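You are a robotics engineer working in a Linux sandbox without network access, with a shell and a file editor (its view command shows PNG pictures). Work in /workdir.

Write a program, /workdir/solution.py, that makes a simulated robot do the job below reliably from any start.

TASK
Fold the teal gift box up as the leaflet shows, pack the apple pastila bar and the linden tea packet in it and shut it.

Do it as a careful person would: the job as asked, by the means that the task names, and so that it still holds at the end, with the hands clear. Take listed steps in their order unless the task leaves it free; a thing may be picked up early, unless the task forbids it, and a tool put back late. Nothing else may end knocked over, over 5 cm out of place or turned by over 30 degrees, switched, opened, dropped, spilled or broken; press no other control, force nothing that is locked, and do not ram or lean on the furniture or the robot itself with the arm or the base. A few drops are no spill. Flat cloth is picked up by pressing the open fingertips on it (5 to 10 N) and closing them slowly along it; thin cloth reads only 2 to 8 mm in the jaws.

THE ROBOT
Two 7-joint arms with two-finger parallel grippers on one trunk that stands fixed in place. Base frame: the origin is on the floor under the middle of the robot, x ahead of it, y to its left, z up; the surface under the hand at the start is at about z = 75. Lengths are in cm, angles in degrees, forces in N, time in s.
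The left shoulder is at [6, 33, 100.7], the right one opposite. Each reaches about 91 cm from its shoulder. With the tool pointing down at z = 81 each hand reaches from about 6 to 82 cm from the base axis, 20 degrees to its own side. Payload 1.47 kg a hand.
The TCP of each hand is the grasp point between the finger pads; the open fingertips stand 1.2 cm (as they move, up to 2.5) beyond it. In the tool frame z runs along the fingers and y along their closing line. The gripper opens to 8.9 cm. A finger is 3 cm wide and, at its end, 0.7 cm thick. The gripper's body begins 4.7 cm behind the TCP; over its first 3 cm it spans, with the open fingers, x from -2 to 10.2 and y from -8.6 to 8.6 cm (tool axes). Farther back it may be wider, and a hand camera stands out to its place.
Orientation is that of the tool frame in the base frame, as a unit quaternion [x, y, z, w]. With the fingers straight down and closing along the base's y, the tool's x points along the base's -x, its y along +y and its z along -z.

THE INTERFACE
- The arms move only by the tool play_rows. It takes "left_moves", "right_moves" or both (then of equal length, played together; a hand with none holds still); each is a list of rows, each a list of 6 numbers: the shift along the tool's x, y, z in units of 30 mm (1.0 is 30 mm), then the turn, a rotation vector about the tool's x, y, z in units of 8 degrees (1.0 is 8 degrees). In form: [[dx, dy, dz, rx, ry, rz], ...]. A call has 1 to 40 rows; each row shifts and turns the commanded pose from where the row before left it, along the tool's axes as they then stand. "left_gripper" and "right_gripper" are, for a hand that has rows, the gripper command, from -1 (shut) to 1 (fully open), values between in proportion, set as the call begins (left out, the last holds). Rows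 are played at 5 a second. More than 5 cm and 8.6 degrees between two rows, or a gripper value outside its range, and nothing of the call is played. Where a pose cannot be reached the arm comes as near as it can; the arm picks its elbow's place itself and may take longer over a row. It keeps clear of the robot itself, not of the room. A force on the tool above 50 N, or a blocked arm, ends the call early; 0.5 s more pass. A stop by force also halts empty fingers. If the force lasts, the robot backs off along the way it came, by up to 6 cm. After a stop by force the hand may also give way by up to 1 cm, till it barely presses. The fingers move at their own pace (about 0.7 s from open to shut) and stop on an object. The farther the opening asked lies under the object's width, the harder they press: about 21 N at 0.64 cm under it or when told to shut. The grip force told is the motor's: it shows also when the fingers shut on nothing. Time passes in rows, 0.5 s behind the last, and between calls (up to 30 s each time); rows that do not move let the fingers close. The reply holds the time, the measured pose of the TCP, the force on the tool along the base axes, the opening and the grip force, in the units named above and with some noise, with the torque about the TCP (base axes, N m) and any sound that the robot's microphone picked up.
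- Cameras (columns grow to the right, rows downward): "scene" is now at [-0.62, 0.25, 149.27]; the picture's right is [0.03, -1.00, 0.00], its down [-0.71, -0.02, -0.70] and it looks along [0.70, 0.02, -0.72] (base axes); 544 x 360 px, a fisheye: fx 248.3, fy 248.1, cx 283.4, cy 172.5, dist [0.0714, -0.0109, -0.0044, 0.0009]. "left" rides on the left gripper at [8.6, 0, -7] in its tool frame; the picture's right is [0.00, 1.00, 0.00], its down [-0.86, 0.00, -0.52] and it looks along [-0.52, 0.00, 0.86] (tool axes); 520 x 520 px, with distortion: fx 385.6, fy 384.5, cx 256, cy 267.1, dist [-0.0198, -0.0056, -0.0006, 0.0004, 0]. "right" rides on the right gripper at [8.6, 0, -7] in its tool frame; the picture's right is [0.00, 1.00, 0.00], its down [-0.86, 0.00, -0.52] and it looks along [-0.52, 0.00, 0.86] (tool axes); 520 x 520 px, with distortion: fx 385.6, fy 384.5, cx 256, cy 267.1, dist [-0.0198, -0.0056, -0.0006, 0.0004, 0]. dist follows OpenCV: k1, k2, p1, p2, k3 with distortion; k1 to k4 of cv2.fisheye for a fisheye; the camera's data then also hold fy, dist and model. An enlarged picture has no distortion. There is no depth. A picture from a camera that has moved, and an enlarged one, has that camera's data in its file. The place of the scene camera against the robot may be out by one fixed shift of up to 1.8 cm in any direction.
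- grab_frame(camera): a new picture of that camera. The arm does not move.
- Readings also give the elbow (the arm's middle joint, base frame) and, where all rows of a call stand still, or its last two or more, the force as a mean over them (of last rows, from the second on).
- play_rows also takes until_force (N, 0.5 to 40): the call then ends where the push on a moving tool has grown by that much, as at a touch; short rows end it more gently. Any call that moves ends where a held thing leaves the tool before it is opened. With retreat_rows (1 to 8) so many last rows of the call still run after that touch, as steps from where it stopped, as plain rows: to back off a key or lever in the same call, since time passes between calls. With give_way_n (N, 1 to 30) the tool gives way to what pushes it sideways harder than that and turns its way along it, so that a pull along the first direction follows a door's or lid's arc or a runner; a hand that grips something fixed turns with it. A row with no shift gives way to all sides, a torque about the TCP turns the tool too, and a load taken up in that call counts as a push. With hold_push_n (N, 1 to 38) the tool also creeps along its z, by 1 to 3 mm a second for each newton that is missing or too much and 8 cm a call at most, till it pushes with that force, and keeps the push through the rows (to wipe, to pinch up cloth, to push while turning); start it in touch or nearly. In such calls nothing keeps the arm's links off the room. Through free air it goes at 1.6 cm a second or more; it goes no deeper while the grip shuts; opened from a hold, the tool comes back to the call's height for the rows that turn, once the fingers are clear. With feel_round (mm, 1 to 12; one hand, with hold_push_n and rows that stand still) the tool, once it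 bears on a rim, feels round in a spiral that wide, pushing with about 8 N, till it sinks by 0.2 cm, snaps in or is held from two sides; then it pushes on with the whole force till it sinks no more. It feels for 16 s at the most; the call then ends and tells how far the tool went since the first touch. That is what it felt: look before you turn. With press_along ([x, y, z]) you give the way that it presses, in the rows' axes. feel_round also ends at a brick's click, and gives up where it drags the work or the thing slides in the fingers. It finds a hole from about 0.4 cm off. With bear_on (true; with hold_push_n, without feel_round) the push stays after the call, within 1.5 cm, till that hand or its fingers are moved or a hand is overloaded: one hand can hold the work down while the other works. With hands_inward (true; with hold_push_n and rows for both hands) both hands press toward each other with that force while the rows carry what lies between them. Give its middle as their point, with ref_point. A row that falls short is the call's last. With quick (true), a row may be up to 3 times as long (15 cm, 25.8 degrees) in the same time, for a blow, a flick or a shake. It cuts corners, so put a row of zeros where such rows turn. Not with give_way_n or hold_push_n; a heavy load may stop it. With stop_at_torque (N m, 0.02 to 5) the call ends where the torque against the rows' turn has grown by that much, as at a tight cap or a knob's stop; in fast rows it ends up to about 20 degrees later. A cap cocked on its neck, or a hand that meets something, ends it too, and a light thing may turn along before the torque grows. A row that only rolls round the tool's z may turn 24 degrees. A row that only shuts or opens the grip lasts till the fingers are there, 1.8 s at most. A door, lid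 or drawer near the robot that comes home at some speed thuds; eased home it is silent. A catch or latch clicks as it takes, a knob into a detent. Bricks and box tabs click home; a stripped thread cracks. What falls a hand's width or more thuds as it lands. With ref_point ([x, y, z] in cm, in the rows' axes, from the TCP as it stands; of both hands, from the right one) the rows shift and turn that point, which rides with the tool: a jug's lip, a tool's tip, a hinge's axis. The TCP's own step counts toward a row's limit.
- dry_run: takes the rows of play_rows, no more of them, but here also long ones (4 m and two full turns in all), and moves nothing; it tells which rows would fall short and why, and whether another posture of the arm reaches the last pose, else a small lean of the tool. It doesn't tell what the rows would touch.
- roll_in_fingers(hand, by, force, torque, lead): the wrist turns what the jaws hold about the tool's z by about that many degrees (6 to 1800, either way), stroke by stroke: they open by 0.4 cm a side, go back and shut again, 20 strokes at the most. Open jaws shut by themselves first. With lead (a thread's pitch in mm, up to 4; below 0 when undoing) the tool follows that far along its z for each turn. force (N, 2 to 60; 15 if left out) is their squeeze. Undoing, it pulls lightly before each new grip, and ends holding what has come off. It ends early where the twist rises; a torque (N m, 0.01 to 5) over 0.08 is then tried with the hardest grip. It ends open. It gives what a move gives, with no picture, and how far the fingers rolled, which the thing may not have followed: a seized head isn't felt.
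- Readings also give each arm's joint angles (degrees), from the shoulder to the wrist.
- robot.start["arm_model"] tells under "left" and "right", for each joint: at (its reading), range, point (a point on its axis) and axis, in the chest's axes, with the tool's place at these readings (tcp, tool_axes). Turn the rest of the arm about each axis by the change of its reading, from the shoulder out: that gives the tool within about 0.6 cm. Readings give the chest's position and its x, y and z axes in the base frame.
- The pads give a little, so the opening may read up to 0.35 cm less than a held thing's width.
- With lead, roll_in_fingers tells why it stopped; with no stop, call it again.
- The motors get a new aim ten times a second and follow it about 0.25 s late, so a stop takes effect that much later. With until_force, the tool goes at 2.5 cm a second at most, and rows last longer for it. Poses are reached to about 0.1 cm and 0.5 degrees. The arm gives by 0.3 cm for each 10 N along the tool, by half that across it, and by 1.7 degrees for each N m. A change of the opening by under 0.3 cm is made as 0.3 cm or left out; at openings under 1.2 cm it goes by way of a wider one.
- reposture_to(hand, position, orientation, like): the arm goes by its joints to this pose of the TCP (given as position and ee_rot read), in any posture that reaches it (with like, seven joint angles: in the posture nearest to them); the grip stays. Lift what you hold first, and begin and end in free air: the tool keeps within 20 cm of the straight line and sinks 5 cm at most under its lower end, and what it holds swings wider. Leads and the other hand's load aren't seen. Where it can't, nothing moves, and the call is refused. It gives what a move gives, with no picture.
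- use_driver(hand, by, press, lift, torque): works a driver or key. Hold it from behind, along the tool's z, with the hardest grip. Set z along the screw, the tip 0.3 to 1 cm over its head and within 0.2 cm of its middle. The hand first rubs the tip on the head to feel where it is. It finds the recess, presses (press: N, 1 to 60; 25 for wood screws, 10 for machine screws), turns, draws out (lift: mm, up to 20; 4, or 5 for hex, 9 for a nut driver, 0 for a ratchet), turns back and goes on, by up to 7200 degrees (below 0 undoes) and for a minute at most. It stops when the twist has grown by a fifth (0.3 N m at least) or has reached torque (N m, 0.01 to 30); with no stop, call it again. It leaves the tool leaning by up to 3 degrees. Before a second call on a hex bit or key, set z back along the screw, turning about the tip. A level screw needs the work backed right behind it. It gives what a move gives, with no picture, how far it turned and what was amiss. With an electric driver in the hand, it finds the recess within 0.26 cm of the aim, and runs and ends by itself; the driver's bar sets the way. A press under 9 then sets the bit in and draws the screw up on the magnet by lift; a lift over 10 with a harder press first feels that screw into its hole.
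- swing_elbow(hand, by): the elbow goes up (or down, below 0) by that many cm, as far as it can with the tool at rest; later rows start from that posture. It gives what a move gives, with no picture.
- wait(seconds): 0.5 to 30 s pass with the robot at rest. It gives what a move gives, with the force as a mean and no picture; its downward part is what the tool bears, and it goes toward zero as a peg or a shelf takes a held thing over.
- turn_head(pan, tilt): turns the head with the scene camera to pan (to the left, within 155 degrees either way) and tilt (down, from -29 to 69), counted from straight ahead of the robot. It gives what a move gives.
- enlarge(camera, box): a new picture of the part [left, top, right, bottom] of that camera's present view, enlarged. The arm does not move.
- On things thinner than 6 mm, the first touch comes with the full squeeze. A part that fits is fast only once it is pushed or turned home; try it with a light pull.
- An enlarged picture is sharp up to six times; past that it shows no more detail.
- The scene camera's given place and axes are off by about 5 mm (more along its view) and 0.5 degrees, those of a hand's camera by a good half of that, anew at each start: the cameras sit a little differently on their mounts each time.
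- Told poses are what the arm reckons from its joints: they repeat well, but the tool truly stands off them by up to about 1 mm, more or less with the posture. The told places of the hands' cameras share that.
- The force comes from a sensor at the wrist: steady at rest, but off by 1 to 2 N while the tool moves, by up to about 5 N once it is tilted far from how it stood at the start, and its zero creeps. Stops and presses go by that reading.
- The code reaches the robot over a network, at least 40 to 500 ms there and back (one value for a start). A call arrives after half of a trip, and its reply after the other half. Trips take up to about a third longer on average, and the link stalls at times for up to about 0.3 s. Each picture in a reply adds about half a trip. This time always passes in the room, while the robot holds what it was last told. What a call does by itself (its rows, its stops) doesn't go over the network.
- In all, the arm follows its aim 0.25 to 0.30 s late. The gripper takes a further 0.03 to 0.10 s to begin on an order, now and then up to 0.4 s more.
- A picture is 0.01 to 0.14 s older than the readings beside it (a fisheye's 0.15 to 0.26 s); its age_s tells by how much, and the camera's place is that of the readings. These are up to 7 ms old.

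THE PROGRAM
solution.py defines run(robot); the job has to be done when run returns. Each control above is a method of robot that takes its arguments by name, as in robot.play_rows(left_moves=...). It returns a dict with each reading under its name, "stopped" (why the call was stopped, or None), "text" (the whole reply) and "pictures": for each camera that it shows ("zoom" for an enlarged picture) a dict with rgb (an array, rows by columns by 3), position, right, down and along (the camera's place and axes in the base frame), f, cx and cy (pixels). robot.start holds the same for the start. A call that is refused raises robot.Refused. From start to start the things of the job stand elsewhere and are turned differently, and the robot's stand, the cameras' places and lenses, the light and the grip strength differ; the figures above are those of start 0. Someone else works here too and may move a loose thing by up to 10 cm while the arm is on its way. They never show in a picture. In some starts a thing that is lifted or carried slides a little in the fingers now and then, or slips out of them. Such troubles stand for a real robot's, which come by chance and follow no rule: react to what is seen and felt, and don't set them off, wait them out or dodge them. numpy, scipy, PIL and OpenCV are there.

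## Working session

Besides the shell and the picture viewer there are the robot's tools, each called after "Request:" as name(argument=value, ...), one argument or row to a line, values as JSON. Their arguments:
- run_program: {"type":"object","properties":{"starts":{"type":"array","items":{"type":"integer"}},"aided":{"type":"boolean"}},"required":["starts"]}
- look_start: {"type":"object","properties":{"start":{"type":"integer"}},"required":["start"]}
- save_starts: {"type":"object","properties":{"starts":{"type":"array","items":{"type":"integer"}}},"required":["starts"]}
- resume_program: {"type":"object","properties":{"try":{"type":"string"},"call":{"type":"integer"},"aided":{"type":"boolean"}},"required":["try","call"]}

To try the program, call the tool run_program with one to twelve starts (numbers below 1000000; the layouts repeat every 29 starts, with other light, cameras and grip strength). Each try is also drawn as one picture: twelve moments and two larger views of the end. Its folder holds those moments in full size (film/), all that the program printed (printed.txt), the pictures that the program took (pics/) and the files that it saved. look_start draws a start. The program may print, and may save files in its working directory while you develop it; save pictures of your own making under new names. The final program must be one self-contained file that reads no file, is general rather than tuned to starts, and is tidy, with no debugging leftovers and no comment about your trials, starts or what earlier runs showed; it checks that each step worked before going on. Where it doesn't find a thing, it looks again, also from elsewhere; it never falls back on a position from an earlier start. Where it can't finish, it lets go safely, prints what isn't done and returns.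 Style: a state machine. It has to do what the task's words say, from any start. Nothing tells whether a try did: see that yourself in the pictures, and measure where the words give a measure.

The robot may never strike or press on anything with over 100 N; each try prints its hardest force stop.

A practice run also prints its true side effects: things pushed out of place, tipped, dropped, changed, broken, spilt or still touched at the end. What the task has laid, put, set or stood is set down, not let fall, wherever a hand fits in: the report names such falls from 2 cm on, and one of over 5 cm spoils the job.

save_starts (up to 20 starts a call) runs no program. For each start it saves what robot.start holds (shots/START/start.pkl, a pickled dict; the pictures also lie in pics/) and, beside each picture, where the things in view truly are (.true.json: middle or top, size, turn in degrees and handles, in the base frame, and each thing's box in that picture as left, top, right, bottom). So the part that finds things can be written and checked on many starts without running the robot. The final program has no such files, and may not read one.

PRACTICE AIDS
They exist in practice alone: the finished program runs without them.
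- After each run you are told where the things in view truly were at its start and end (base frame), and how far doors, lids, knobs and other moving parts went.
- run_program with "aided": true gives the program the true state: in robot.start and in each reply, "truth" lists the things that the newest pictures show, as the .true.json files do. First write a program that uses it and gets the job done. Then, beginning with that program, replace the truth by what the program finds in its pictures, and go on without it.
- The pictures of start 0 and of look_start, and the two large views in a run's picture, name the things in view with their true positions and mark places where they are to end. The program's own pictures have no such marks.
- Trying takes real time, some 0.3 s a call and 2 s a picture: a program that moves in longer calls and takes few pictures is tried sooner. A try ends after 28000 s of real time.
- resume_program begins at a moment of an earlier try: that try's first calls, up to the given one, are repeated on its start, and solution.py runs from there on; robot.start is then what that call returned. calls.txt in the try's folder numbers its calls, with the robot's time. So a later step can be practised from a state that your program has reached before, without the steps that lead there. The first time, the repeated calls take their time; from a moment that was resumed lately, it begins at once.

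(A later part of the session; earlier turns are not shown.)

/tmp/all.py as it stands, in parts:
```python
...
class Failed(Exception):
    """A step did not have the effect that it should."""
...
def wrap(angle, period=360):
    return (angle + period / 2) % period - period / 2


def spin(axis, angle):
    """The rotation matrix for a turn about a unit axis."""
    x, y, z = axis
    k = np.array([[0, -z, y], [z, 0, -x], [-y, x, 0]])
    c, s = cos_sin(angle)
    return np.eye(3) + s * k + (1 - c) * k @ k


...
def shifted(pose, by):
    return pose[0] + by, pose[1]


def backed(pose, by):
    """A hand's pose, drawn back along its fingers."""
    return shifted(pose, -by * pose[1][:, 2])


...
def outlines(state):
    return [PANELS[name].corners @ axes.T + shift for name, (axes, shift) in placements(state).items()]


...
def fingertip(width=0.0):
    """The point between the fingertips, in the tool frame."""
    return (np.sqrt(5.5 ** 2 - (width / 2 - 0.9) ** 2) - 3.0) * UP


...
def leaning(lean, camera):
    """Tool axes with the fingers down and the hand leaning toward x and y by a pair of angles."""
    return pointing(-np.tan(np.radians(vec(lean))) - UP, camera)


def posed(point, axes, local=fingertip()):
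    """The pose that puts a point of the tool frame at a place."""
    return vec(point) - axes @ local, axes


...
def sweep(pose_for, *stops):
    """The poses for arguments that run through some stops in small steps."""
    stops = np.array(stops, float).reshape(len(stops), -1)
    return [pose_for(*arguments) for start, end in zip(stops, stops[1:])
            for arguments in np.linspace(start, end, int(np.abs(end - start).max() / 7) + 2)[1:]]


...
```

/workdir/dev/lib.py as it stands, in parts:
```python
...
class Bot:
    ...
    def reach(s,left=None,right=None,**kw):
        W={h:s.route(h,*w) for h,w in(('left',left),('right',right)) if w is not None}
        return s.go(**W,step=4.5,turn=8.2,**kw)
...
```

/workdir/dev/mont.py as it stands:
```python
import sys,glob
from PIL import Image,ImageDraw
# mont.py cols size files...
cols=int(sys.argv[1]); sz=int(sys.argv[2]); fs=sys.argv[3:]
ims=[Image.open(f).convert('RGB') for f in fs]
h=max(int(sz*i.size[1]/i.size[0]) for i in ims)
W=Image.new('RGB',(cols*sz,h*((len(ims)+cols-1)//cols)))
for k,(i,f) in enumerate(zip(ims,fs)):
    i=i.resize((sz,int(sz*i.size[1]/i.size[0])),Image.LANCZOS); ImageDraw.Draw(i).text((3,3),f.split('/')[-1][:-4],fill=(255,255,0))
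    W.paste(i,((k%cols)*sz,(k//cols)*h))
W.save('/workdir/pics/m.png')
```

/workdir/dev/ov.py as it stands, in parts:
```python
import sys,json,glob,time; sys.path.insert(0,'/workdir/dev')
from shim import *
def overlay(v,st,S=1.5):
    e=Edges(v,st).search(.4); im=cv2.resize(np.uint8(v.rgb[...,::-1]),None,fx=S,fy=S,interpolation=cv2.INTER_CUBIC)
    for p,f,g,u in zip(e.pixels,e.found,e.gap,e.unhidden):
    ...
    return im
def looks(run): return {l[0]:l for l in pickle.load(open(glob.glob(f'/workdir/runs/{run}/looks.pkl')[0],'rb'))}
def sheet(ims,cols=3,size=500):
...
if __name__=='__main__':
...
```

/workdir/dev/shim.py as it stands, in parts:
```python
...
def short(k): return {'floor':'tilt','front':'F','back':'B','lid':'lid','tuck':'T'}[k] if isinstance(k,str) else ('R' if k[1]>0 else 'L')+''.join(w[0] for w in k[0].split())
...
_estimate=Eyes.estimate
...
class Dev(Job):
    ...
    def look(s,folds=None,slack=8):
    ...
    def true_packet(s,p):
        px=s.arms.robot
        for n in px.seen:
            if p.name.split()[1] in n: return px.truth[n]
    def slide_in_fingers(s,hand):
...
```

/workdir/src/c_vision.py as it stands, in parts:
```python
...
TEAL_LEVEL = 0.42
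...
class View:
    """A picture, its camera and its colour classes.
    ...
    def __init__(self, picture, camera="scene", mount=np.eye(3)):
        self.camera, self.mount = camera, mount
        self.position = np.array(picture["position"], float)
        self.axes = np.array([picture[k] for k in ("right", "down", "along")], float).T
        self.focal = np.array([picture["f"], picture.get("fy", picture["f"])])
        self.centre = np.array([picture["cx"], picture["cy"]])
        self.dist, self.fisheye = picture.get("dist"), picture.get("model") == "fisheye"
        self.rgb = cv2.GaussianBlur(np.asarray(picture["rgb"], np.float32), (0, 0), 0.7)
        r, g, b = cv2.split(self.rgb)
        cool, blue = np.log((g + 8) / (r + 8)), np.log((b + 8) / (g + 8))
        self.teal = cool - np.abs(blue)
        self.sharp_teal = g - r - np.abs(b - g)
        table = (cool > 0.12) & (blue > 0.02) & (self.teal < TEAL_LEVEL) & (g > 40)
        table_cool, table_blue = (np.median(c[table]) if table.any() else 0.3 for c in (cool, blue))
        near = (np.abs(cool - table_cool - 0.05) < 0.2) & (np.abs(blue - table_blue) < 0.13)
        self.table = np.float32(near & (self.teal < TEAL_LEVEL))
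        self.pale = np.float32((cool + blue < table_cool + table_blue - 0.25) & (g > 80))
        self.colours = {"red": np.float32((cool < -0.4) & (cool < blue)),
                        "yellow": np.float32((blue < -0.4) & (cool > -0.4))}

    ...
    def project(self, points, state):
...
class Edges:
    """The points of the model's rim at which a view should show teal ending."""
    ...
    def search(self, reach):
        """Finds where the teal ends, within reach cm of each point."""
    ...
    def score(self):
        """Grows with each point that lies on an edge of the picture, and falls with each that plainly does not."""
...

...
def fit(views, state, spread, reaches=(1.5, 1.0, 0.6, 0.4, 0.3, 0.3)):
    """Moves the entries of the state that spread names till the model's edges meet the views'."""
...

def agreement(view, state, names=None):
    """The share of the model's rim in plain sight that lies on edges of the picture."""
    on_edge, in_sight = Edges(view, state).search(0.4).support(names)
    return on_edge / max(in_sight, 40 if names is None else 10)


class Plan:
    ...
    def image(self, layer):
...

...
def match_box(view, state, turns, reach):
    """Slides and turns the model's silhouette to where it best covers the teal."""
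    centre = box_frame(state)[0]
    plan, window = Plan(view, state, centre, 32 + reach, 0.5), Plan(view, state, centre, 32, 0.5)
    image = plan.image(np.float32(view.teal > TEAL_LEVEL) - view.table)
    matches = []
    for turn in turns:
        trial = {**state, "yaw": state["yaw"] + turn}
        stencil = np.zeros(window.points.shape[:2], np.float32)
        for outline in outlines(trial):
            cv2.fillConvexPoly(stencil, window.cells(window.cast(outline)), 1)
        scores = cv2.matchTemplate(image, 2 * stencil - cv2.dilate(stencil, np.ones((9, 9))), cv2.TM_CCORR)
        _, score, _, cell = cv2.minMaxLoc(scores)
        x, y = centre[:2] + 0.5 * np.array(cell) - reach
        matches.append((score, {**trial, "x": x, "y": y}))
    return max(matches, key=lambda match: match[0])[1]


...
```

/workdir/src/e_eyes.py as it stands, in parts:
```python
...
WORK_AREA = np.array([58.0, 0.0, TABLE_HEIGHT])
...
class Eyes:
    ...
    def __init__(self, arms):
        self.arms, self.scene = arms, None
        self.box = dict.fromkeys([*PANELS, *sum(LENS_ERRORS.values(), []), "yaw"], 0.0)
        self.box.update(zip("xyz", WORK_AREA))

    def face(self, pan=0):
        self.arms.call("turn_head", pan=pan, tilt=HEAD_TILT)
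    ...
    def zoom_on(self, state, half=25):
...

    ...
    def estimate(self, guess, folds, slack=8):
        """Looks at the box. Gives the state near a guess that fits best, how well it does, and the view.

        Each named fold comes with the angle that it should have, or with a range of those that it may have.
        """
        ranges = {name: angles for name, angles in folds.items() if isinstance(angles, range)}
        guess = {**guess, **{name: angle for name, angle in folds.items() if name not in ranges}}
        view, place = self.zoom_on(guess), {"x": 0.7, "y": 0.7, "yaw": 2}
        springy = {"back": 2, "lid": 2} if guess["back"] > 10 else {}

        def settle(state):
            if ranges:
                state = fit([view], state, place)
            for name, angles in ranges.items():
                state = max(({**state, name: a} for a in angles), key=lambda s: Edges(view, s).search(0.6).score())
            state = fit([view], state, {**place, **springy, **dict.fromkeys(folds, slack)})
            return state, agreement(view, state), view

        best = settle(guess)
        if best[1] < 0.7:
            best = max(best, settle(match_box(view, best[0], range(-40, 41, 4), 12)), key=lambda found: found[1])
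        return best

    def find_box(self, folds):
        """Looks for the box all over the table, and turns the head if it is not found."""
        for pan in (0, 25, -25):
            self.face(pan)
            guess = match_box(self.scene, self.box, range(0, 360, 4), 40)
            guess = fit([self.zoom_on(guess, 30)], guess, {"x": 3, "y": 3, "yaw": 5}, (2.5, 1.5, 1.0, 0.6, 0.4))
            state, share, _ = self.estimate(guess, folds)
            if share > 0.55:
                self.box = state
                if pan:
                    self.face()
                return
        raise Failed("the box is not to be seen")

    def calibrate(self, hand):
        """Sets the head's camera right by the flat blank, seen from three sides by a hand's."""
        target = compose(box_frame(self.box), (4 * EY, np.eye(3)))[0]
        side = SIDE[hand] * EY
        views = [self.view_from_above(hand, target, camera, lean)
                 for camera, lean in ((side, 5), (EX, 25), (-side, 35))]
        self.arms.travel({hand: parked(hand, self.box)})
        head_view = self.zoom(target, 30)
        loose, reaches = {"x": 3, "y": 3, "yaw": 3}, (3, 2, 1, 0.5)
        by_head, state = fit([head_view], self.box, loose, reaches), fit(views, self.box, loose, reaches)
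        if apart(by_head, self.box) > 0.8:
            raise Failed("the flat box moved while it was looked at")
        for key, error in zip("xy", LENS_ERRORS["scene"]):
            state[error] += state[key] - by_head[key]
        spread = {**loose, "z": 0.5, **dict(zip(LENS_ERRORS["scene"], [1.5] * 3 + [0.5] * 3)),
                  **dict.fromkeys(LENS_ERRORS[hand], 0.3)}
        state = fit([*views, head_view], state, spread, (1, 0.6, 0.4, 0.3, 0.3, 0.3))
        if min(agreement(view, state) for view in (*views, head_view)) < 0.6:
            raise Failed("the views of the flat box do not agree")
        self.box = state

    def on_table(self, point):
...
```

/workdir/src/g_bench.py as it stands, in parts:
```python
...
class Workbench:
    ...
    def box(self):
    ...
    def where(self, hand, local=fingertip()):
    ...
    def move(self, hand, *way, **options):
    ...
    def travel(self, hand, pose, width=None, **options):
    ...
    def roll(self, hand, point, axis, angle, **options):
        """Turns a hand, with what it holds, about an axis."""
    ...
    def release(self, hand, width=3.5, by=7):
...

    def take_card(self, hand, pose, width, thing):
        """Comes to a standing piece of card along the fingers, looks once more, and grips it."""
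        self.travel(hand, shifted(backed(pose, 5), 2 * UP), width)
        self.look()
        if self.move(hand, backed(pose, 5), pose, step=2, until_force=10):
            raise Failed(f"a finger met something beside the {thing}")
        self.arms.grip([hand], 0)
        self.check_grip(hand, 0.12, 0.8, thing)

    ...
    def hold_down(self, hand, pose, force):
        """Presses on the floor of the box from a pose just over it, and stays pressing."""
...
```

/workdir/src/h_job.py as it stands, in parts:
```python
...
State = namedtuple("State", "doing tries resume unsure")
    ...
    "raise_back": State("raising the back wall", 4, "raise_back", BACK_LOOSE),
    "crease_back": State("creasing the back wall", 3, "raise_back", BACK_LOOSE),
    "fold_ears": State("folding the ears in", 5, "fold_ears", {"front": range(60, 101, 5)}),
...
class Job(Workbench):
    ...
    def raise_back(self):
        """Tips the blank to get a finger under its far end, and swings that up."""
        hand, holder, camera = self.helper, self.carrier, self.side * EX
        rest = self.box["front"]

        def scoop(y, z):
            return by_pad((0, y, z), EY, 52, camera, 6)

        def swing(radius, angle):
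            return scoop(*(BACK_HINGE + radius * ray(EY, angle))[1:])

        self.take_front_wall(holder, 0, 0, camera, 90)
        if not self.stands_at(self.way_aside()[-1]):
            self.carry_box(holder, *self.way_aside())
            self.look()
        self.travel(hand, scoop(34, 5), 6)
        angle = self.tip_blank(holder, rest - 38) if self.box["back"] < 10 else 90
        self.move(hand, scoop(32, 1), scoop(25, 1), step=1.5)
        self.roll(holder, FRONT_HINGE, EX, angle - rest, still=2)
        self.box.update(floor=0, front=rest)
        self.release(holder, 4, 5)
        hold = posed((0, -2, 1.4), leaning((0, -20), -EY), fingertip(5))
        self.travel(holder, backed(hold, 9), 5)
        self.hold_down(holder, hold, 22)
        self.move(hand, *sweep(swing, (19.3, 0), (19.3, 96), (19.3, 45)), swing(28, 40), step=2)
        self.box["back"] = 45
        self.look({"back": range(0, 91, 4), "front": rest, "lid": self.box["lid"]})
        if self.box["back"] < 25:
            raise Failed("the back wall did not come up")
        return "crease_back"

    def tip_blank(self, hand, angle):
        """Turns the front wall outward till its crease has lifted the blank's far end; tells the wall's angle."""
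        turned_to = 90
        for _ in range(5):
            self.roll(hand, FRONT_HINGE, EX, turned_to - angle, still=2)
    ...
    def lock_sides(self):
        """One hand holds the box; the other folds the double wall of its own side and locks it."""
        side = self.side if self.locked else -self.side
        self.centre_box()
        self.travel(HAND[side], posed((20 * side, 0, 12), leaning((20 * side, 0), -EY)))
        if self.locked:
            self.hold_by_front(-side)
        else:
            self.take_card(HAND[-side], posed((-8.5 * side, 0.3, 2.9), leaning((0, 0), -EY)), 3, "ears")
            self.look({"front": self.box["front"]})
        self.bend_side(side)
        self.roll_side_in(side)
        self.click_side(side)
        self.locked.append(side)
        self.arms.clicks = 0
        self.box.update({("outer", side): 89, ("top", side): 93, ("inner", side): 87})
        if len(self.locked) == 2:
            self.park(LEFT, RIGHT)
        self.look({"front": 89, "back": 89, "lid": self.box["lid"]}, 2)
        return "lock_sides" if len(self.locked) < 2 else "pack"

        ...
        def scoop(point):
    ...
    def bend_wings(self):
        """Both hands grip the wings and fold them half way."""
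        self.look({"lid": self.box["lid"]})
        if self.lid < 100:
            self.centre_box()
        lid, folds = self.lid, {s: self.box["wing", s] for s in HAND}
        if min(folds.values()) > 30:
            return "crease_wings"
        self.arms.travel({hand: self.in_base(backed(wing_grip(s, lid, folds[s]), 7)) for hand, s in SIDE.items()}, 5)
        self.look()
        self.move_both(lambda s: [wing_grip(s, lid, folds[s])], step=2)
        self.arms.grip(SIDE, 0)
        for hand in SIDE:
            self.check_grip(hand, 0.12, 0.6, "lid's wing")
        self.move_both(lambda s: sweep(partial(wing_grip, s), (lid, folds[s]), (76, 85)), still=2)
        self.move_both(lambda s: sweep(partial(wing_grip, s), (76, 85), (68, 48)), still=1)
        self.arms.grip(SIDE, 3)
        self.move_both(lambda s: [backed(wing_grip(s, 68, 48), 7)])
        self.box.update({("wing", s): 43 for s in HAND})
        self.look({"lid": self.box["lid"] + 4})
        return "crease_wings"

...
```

Request:
resume_program(
  try="runs/073_start3",
  call=140,
  aided=true,
)

```text
start 3: the program ran to its end; ended at 229 s after 14 calls; force stops 1, the hardest at 50 N; side effects: gift flap is still touched; picture: runs/075_start3/film.png
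truly, at the start (base frame, cm): teal gift box middle [54.1, 4.0, 75.1], turned -125.0 degrees; apple pastila bar middle [58.9, 39.7, 75.9], turned 145.0 degrees; teal gift box inside top [54.5, 3.8, 75.3], turned -125.0 degrees; linden tea packet middle [57.8, -24.5, 75.9], turned -124.0 degrees; teal gift box right wall top middle [45.2, -8.6, 75.1], turned to 0.0 degrees (shut 90.0, open 0.0); teal gift box right inner wall middle [43.2, -11.4, 75.1], turned to 0.0 degrees (shut 90.0, open 0.0); teal gift box right outer wall middle [47.2, -5.8, 75.1], turned to -0.0 degrees (shut 90.0, open 0.0); teal gift box right back ear middle [54.7, -9.7, 75.1], turned to 0.0 degrees (shut 90.0, open 0.0); teal gift box right front ear middle [41.0, 0.0, 75.1], turned to -0.0 degrees (shut 90.0, open 0.0); teal gift box left front ear middle [53.6, 17.8, 75.1], turned to -0.0 degrees (shut 90.0, open 0.0); teal gift box front wall middle [47.2, 9.0, 75.1], turned to 0.0 degrees (shut 90.0, open 0.0); teal gift box right lid wing middle [62.2, -13.9, 75.1], turned to 0.0 degrees (shut 90.0, open 0.0); teal gift box back wall middle [61.1, -0.9, 75.1], turned to -0.0 degrees (shut 90.0, open 0.0); teal gift box left outer wall middle [61.1, 13.8, 75.1], turned to -0.0 degrees (shut 90.0, open 0.0); teal gift box left wall top middle [63.1, 16.7, 75.1], turned to 0.0 degrees (shut 90.0, open 0.0); teal gift box lid middle [68.0, -5.8, 75.1], turned to -0.0 degrees (shut 90.0, open 0.0)
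truly, at the end (base frame, cm): teal gift box middle [45.6, 14.6, 75.2], turned -179.0 degrees; apple pastila bar middle [58.9, 39.7, 75.9], turned 145.0 degrees; teal gift box inside top [45.6, 14.2, 75.3], turned -179.0 degrees; teal gift box lid middle [45.8, 4.8, 85.7], turned to -17.1 degrees (shut 90.0, open 0.0); teal gift box tuck flap middle [45.8, 0.5, 92.5], turned to -1.0 degrees (shut 90.0, open 0.0); teal gift box right lid wing middle [35.7, 4.6, 85.7], turned to 0.0 degrees (shut 90.0, open 0.0); teal gift box left lid wing middle [55.8, 5.0, 85.7], turned to 0.6 degrees (shut 90.0, open 0.0); teal gift box back wall middle [45.7, 8.4, 78.2], turned to 75.1 degrees (shut 90.0, open 0.0); teal gift box right back ear middle [34.8, 8.2, 78.1], turned to -0.7 degrees (shut 90.0, open 0.0); teal gift box left back ear middle [56.6, 8.6, 78.1], turned to -0.7 degrees (shut 90.0, open 0.0); teal gift box right outer wall middle [33.6, 14.4, 75.1], turned to -0.1 degrees (shut 90.0, open 0.0); teal gift box left outer wall middle [57.6, 14.8, 75.2], turned to 0.0 degrees (shut 90.0, open 0.0); teal gift box front wall middle [45.5, 20.2, 78.3], turned to 86.1 degrees (shut 90.0, open 0.0); teal gift box right wall top middle [30.1, 14.3, 75.1], turned to -0.0 degrees (shut 90.0, open 0.0); teal gift box left wall top middle [61.1, 14.8, 75.2], turned to 0.0 degrees (shut 90.0, open 0.0); teal gift box right front ear middle [34.7, 20.6, 78.1], turned to -15.1 degrees (shut 90.0, open 0.0)
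truly, parts that move: teal gift box right wall top turns from 90 (shut) to 0 (open) degrees: 0 at the start, 0 to 0 on the way, -0 at the end; teal gift box right inner wall turns from 90 (shut) to 0 (open) degrees: 0 at the start, 0 to 0 on the way, 0 at the end; teal gift box right outer wall turns from 90 (shut) to 0 (open) degrees: -0 at the start, -0.1 to 0.7 on the way, -0.1 at the end; teal gift box right back ear turns from 90 (shut) to 0 (open) degrees: 0 at the start, -0.7 to 0.1 on the way, -0.7 at the end; teal gift box right front ear turns from 90 (shut) to 0 (open) degrees: -0 at the start, -15.1 to -0 on the way, -15.1 at the end; teal gift box left front ear turns from 90 (shut) to 0 (open) degrees: -0 at the start, -11.1 to -0 on the way, -11.1 at the end; teal gift box front wall turns from 90 (shut) to 0 (open) degrees: 0 at the start, 0 to 86.2 on the way, 86.1 at the end; teal gift box right lid wing turns from 90 (shut) to 0 (open) degrees: 0 at the start, 0 to 0 on the way, 0 at the end
clock: 213.9
left_position: [45.85, 11.06, 77.96]
left_ee_rot: [0.696, 0.697, -0.126, 0.123]
left_ft_force: [0.0, 2.8, 2.8]
left_moment: [-0.08, 0.08, 0.05]
left_gripper_width: 4.88
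left_grasp_force: 0.6
left_joint angles: [-22.6, 19.9, 45.5, 138.8, 14.3, 20.5, 97.2]
left_elbow: [19.79, 34.71, 127.0]
right_position: [45.86, 4.59, 80.15]
right_ee_rot: [0.921, -0.002, 0.003, -0.389]
right_ft_force: [-0.2, -1.9, 5.9]
right_moment: [0.03, 0.06, 0.02]
right_gripper_width: 0.0
right_grasp_force: 20.0
right_joint angles: [22.7, 23.6, 12.9, 124.4, 84.0, 31.7, -41.1]
right_elbow: [20.73, -25.6, 125.5]
right joints allow a turn about the tool's z of: [210.0, -130.0]
chest position: [-0.01, -0.01, 100.7]
chest axes: [[1.0, 0.0001, 0.0002], [-0.0001, 1.0, 0.0001], [-0.0002, -0.0001, 1.0]]
head pan, tilt: [0.0, 52.0]
stops so far: 1, the hardest at 50 N
stopped in row 39 (left hand): the force on the tool passed its limit at 50 N (the readings are from after the stop); the commanded pose is now the measured one
[0 stop: row 39 (left hand): the force on the tool passed its limit ] (start d-0.2,-0.6,0 F86 B133 lid-37 Rfe-15 Lfe-11) holder tip [-0.23 -1.39  0.88] [ 1.31 -3.19  3.97] ball [-0.21  3.26  4.2 ] [0.05 2.77 5.9 ]
(rel d-0.0,-0.1,0 F86 B134 lid-20 Rfe-15 Lfe-11 l[-1. -1. -0.] r[-1.  1.  4.]) (up d-0.0,-0.2,0 F86 B133 lid-18 Rfe-15 Lfe-11 l[-0. -0. -0.] r[-1.  1.  2.]) (park d-0.0,-0.5,-0 F86 B130 lid-18 Rfe-15 Lfe-11 l[-0. -1. -1.] r[0. 1. 3.]) (rel d-0.1,-5.7,1 F86 B75 lid-17 l[-0. -0. -0.] r[ 0. -0.  0.])
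```

```bash
cd /workdir; d=$(ls -d runs/075*); python dev/mont.py 3 520 $(ls $d/pics/*.png | tail -7 | head -6)
```

```text
(no output)
```

View /workdir/pics/m.png

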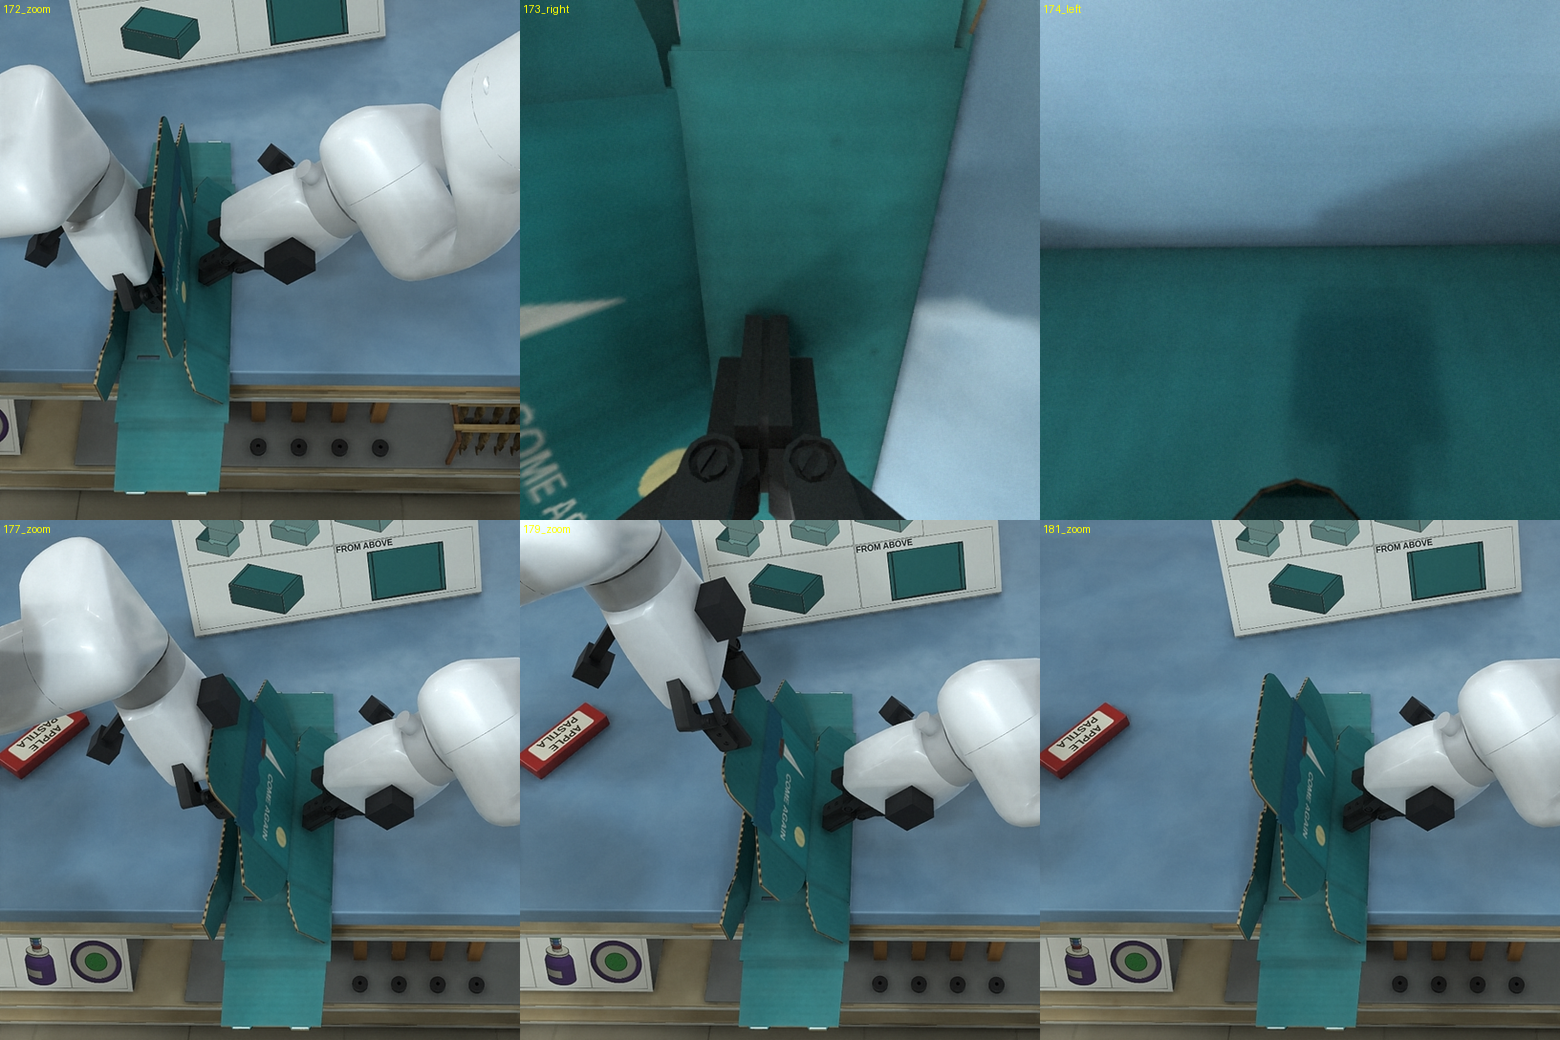

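```bash
cd /workdir; cat > dev/sub.py <<'E'
def sub(p,*pairs):
    p='/workdir/'+p; s=open(p).read()
    for old,new in pairs:
        assert s.count(old)==1,(p,old,s.count(old)); s=s.replace(old,new)
    open(p,'w').write(s)
E
python - <<'E'
import sys; sys.path.insert(0,'dev')
from sub import sub
sub('src/c_vision.py',
('''        self.pale = ''','''        self.teal_over_table = np.float32(self.teal > TEAL_LEVEL) - self.table
        self.pale = '''),
('''def agreement(view''','''def merit(view, state):
    """How well the model's rim and its silhouette suit a view; for choosing among states that differ widely."""
    silhouette = np.zeros(view.teal.shape, np.float32)
    for outline in outlines(state):
        cv2.fillConvexPoly(silhouette, np.int32(view.project(outline, state).round()), 1)
    edges = Edges(view, state).search(0.6)
    return edges.score() + 0.6 * (silhouette * view.teal_over_table).sum() / edges.scale ** 2


def agreement(view'''),
('''plan.image(np.float32(view.teal > TEAL_LEVEL) - view.table)''','''plan.image(view.teal_over_table)'''))
sub('src/e_eyes.py',
('''        self.box.update(zip("xyz", WORK_AREA))
''','''        self.box.update(zip("xyz", WORK_AREA))
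        self.doubts = {("scene", 2): 2}  # what may be off besides the box's place, and by about how much
'''),
('''        springy = {"back": 2, "lid": 2} if guess["back"] > 10 else {}

        def settle(state):
            if ranges:
                state = fit([view], state, place)
            for name, angles in ranges.items():
                state = max(({**state, name: a} for a in angles), key=lambda s: Edges(view, s).search(0.6).score())
            state = fit([view], state, {**place, **springy, **dict.fromkeys(folds, slack)})
            return state, agreement(view, state), view

        best = settle(guess)
        if best[1] < 0.7:
            best = max(best, settle(match_box(view, best[0], range(-40, 41, 4), 12)), key=lambda found: found[1])
        return best
''','''
        def settle(state):
            for _ in range(min(len(ranges), 2)):
                state = fit([view], state, place)
                for name, angles in ranges.items():
                    state = max(({**state, name: angle} for angle in angles), key=partial(merit, view))
            return fit([view], state, {**place, **self.doubts, **dict.fromkeys(folds, slack)})

        state = settle(guess)
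        if agreement(view, state) < 0.7:
            state = max(state, settle(match_box(view, state, range(-40, 41, 4), 12)), key=partial(merit, view))
        return state, agreement(view, state), view
'''),
('''            guess = fit([self.zoom_on(guess, 30)], guess, {"x": 3, "y": 3, "yaw": 5}, (2.5, 1.5, 1.0, 0.6, 0.4))
''','''            spread = {"x": 3, "y": 3, "yaw": 5, **self.doubts}
            guess = fit([self.zoom_on(guess, 30)], guess, spread, (2.5, 1.5, 1.0, 0.6, 0.4))
'''),
('''            raise Failed("the views of the flat box do not agree")
        self.box = state
''','''            raise Failed("the views of the flat box do not agree")
        self.box, self.doubts = state, {}
'''))
sub('src/g_bench.py',
('''        for hand in SIDE:
            try:
                if self.holds''','''        for hand in sorted(SIDE, key=lambda hand: -self.where(hand)[2]):
            try:
                if self.holds'''))
sub('src/h_job.py',
('''        """Tips the blank to get a finger under its far end, and swings that up."""
        hand, holder, camera = self.helper, self.carrier, self.side * EX
        rest = self.box["front"]
''','''        """Tips the blank to get a finger under its far end, and swings that up."""
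        hand, holder, camera = self.helper, self.carrier, self.side * EX
        rest, lying = self.box["front"], self.box["back"] < 30
'''),
('''        self.travel(hand, scoop(34, 5), 6)
        angle = self.tip_blank(holder, rest - 38) if self.box["back"] < 10 else 90
        self.move(hand, scoop(32, 1), scoop(25, 1), step=1.5)
        self.roll(holder, FRONT_HINGE, EX, angle - rest, still=2)
        self.box.update(floor=0, front=rest)
        self.release(holder, 4, 5)
        hold = posed((0, -2, 1.4), leaning((0, -20), -EY), fingertip(5))
        self.travel(holder, backed(hold, 9), 5)
        self.hold_down(holder, hold, 22)
        self.move(hand, *sweep(swing, (19.3, 0), (19.3, 96), (19.3, 45)), swing(28, 40), step=2)
        self.box["back"] = 45
        self.look({"back": range(0, 91, 4), "front": rest, "lid": self.box["lid"]})
        if self.box["back"] < 25:
            raise Failed("the back wall did not come up")
        return "crease_back"
''','''        self.travel(hand, scoop(34, 5), 6)
        angle = self.tip_blank(holder, rest - 38) if self.box["back"] < 10 else 90
        if lying:
            self.move(hand, scoop(32, 1), scoop(25, 1), step=1.5)
        self.roll(holder, FRONT_HINGE, EX, angle - rest, still=2)
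        self.box.update(floor=0, front=rest)
        self.release(holder, 4, 5)
        hold = posed((0, -1.8, 1.4), leaning((0, -20), -EY), fingertip(5))
        self.travel(holder, backed(shifted(hold, EY), 9), 5)
        self.reach(holder, "front wall", shifted(hold, EY))
        self.hold_down(holder, hold, 22)
        if lying:
            self.move(hand, *sweep(swing, (19.3, 0), (19.3, 96), (19.3, 45)), swing(28, 40), step=2)
            self.box["back"] = 40
        self.eyes.doubts = {"back": 2, "lid": 2}
        self.look({"back": range(0, 91, 4), "front": rest, "lid": self.box["lid"]})
        if self.box["back"] < 25:
            raise Failed("the back wall did not come up")
        return "crease_back"
'''),
('''        self.arms.clicks = 0
''','''        self.arms.clicks, self.eyes.doubts = 0, {}
'''),
('''        self.look({"front": 89, "back": 89, "lid": self.box["lid"]}, 2)
''','''        self.box.update(front=89, back=89)
        self.look({"lid": self.box["lid"]}, 2)
'''),
('''    "crease_back": State("creasing the back wall", 3,''','''    "crease_back": State("creasing the back wall", 4,'''))
sub('src/g_bench.py',
('''    def take_card(self''','''    def reach(self, hand, thing, *way):
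        """Moves a hand close by a thing that it is not meant to touch."""
        if self.move(hand, *way, step=2, until_force=10):
            raise Failed(f"a finger ran into the {thing}")

    def take_card(self'''),
('''        if self.move(hand, backed(pose, 5), pose, step=2, until_force=10):
            raise Failed(f"a finger met something beside the {thing}")
''','''        self.reach(hand, "box", backed(pose, 5), pose)
'''))
sub('dev/shim.py',("if p.name.split()[1] in n: return","if p.name==n: return"))
E
cat > dev/relook.py <<'E'
import sys; sys.path.insert(0,'/workdir/dev')
from ov import *
import shim
class FakeEyes(Eyes):
    def __init__(s,v,b,d): s.v=v; s.box=dict(b); s.doubts=d
    def zoom(s,*a): return s.v
def err(st,T):
    e=spin(UP,T['yaw'])[:2,:2].T@[st['x']-T['x'],st['y']-T['y']]
    return f"e{e[0]:.2f},{e[1]:.2f},{wrap(st['yaw']-T['yaw']):.1f}"
if __name__=='__main__':
  for run in sys.argv[1:]:
    for n,pic,prior,(folds,slack),res,T in looks(run).values():
        if not any(isinstance(a,range) for a in folds.values()) and n>7: continue
        v=View(pic); e=FakeEyes(v,prior,{('scene',2):2} if n<8 else {'back':2,'lid':2} if 30<prior['back'] and prior['outer',1]<50 else {}); t=time.time()
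        st,a,_=shim._estimate(e,prior,folds,slack)
        print(run,n,'old',err(res,T),'new',err(st,T),f'a{a:.2f} {time.time()-t:.0f}s',*[f"{short(k)} {res[k]:.0f}>{st[k]:.0f}/{T.get(k,T['tilt'] if k=='floor' else 999):.0f}" for k in folds if isinstance(folds[k],range)],f"z{st['scene',2]:.1f}" if n<8 else '')
E
python dev/relook.py 073_start0 073_start3 073_start1 073_start4
```

```text
073_start0 6 old e0.97,-0.67,0.1 new e0.84,0.33,0.0 a0.97 0s z1.5
073_start3 6 old e-0.20,0.37,-1.3 new e-0.52,1.02,-0.9 a0.98 0s z1.1
073_start3 101 old e0.09,-0.02,-0.1 new e0.09,-0.02,-0.1 a0.97 0s F 19>19/18 
073_start3 127 old e-0.08,0.05,-0.2 new e-0.08,0.05,-0.2 a0.92 0s tilt 5>5/5 
073_start3 137 old e-0.08,-0.00,-0.3 new e-0.08,-0.00,-0.3 a0.96 0s B 35>35/36 
073_start3 149 old e0.03,-1.19,2.8 new e-0.03,0.05,-0.1 a0.84 2s F 93>86/86 B 75>68/999 lid 5>-17/999 
073_start3 154 old e-0.01,0.01,-0.1 new e-0.02,0.01,-0.1 a0.83 2s F 87>87/86 B 75>68/999 lid 0>-17/999 
073_start3 171 old e-0.05,0.06,-0.3 new e-0.02,0.05,-0.3 a0.92 1s F 89>89/89 B 80>65/999 lid 0>-17/999 
073_start3 197 old e-0.08,0.03,-0.1 new e-0.07,0.03,-0.1 a0.93 2s F 89>89/89 B 62>62/999 lid -17>-17/999 
073_start3 225 old e-0.05,0.04,0.0 new e-0.03,0.05,0.1 a0.94 2s F 89>89/89 B 90>60/999 lid -10>-17/999 
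073_start3 248 old e-0.04,0.01,-0.1 new e-0.04,0.01,-0.1 a0.90 0s B 69>69/69 
073_start3 258 old e-0.04,-0.01,-0.1 new e-0.04,-0.01,-0.1 a0.92 1s B 83>83/82 lid -29>-29/-29 
073_start3 462 old e0.04,-0.09,0.2 new e0.04,-0.10,0.2 a0.98 0s lid 95>95/999 
073_start3 468 old e0.04,-0.15,0.2 new e0.04,-0.15,0.2 a0.95 0s lid 95>95/999 
073_start1 6 old e0.51,0.65,0.4 new e0.36,0.58,0.4 a0.99 0s z-0.2
073_start1 63 old e0.05,-0.07,0.1 new e0.05,-0.07,0.1 a0.90 0s F 21>21/20 
073_start1 89 old e0.07,-0.14,0.2 new e0.07,-0.14,0.2 a0.91 0s tilt 5>5/5 
073_start1 99 old e0.13,-0.18,0.3 new e0.13,-0.18,0.3 a0.88 0s B 35>35/36 
073_start1 109 old e0.07,-0.09,0.4 new e0.06,-0.09,0.4 a0.84 1s B 83>83/83 lid -29>-29/-30 
073_start1 313 old e-0.09,-0.12,0.7 new e-0.09,-0.12,0.7 a0.98 0s lid 91>91/999 
073_start1 319 old e-0.11,-0.10,0.7 new e-0.11,-0.10,0.7 a0.98 0s lid 95>95/999 
073_start4 6 old e0.30,0.12,0.3 new e0.15,-0.27,0.2 a0.93 0s z-0.5
073_start4 65 old e0.03,-0.07,-0.2 new e0.03,-0.07,-0.2 a0.91 0s F 20>20/20 
073_start4 91 old e0.07,0.04,-0.2 new e0.07,0.04,-0.2 a0.88 0s tilt 5>5/5 
073_start4 101 old e-0.02,-0.11,0.0 new e-0.02,-0.11,0.0 a0.84 0s B 35>35/36 
073_start4 111 old e-0.16,0.04,-0.0 new e-0.17,0.05,-0.0 a0.92 1s B 82>82/82 lid -28>-28/-28 
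073_start4 314 old e-0.00,-0.03,-0.3 new e-0.00,-0.03,-0.3 a0.96 0s lid 91>91/999 
073_start4 320 old e-0.09,-0.06,-0.2 new e-0.09,-0.06,-0.2 a0.95 0s lid 95>95/999 
```

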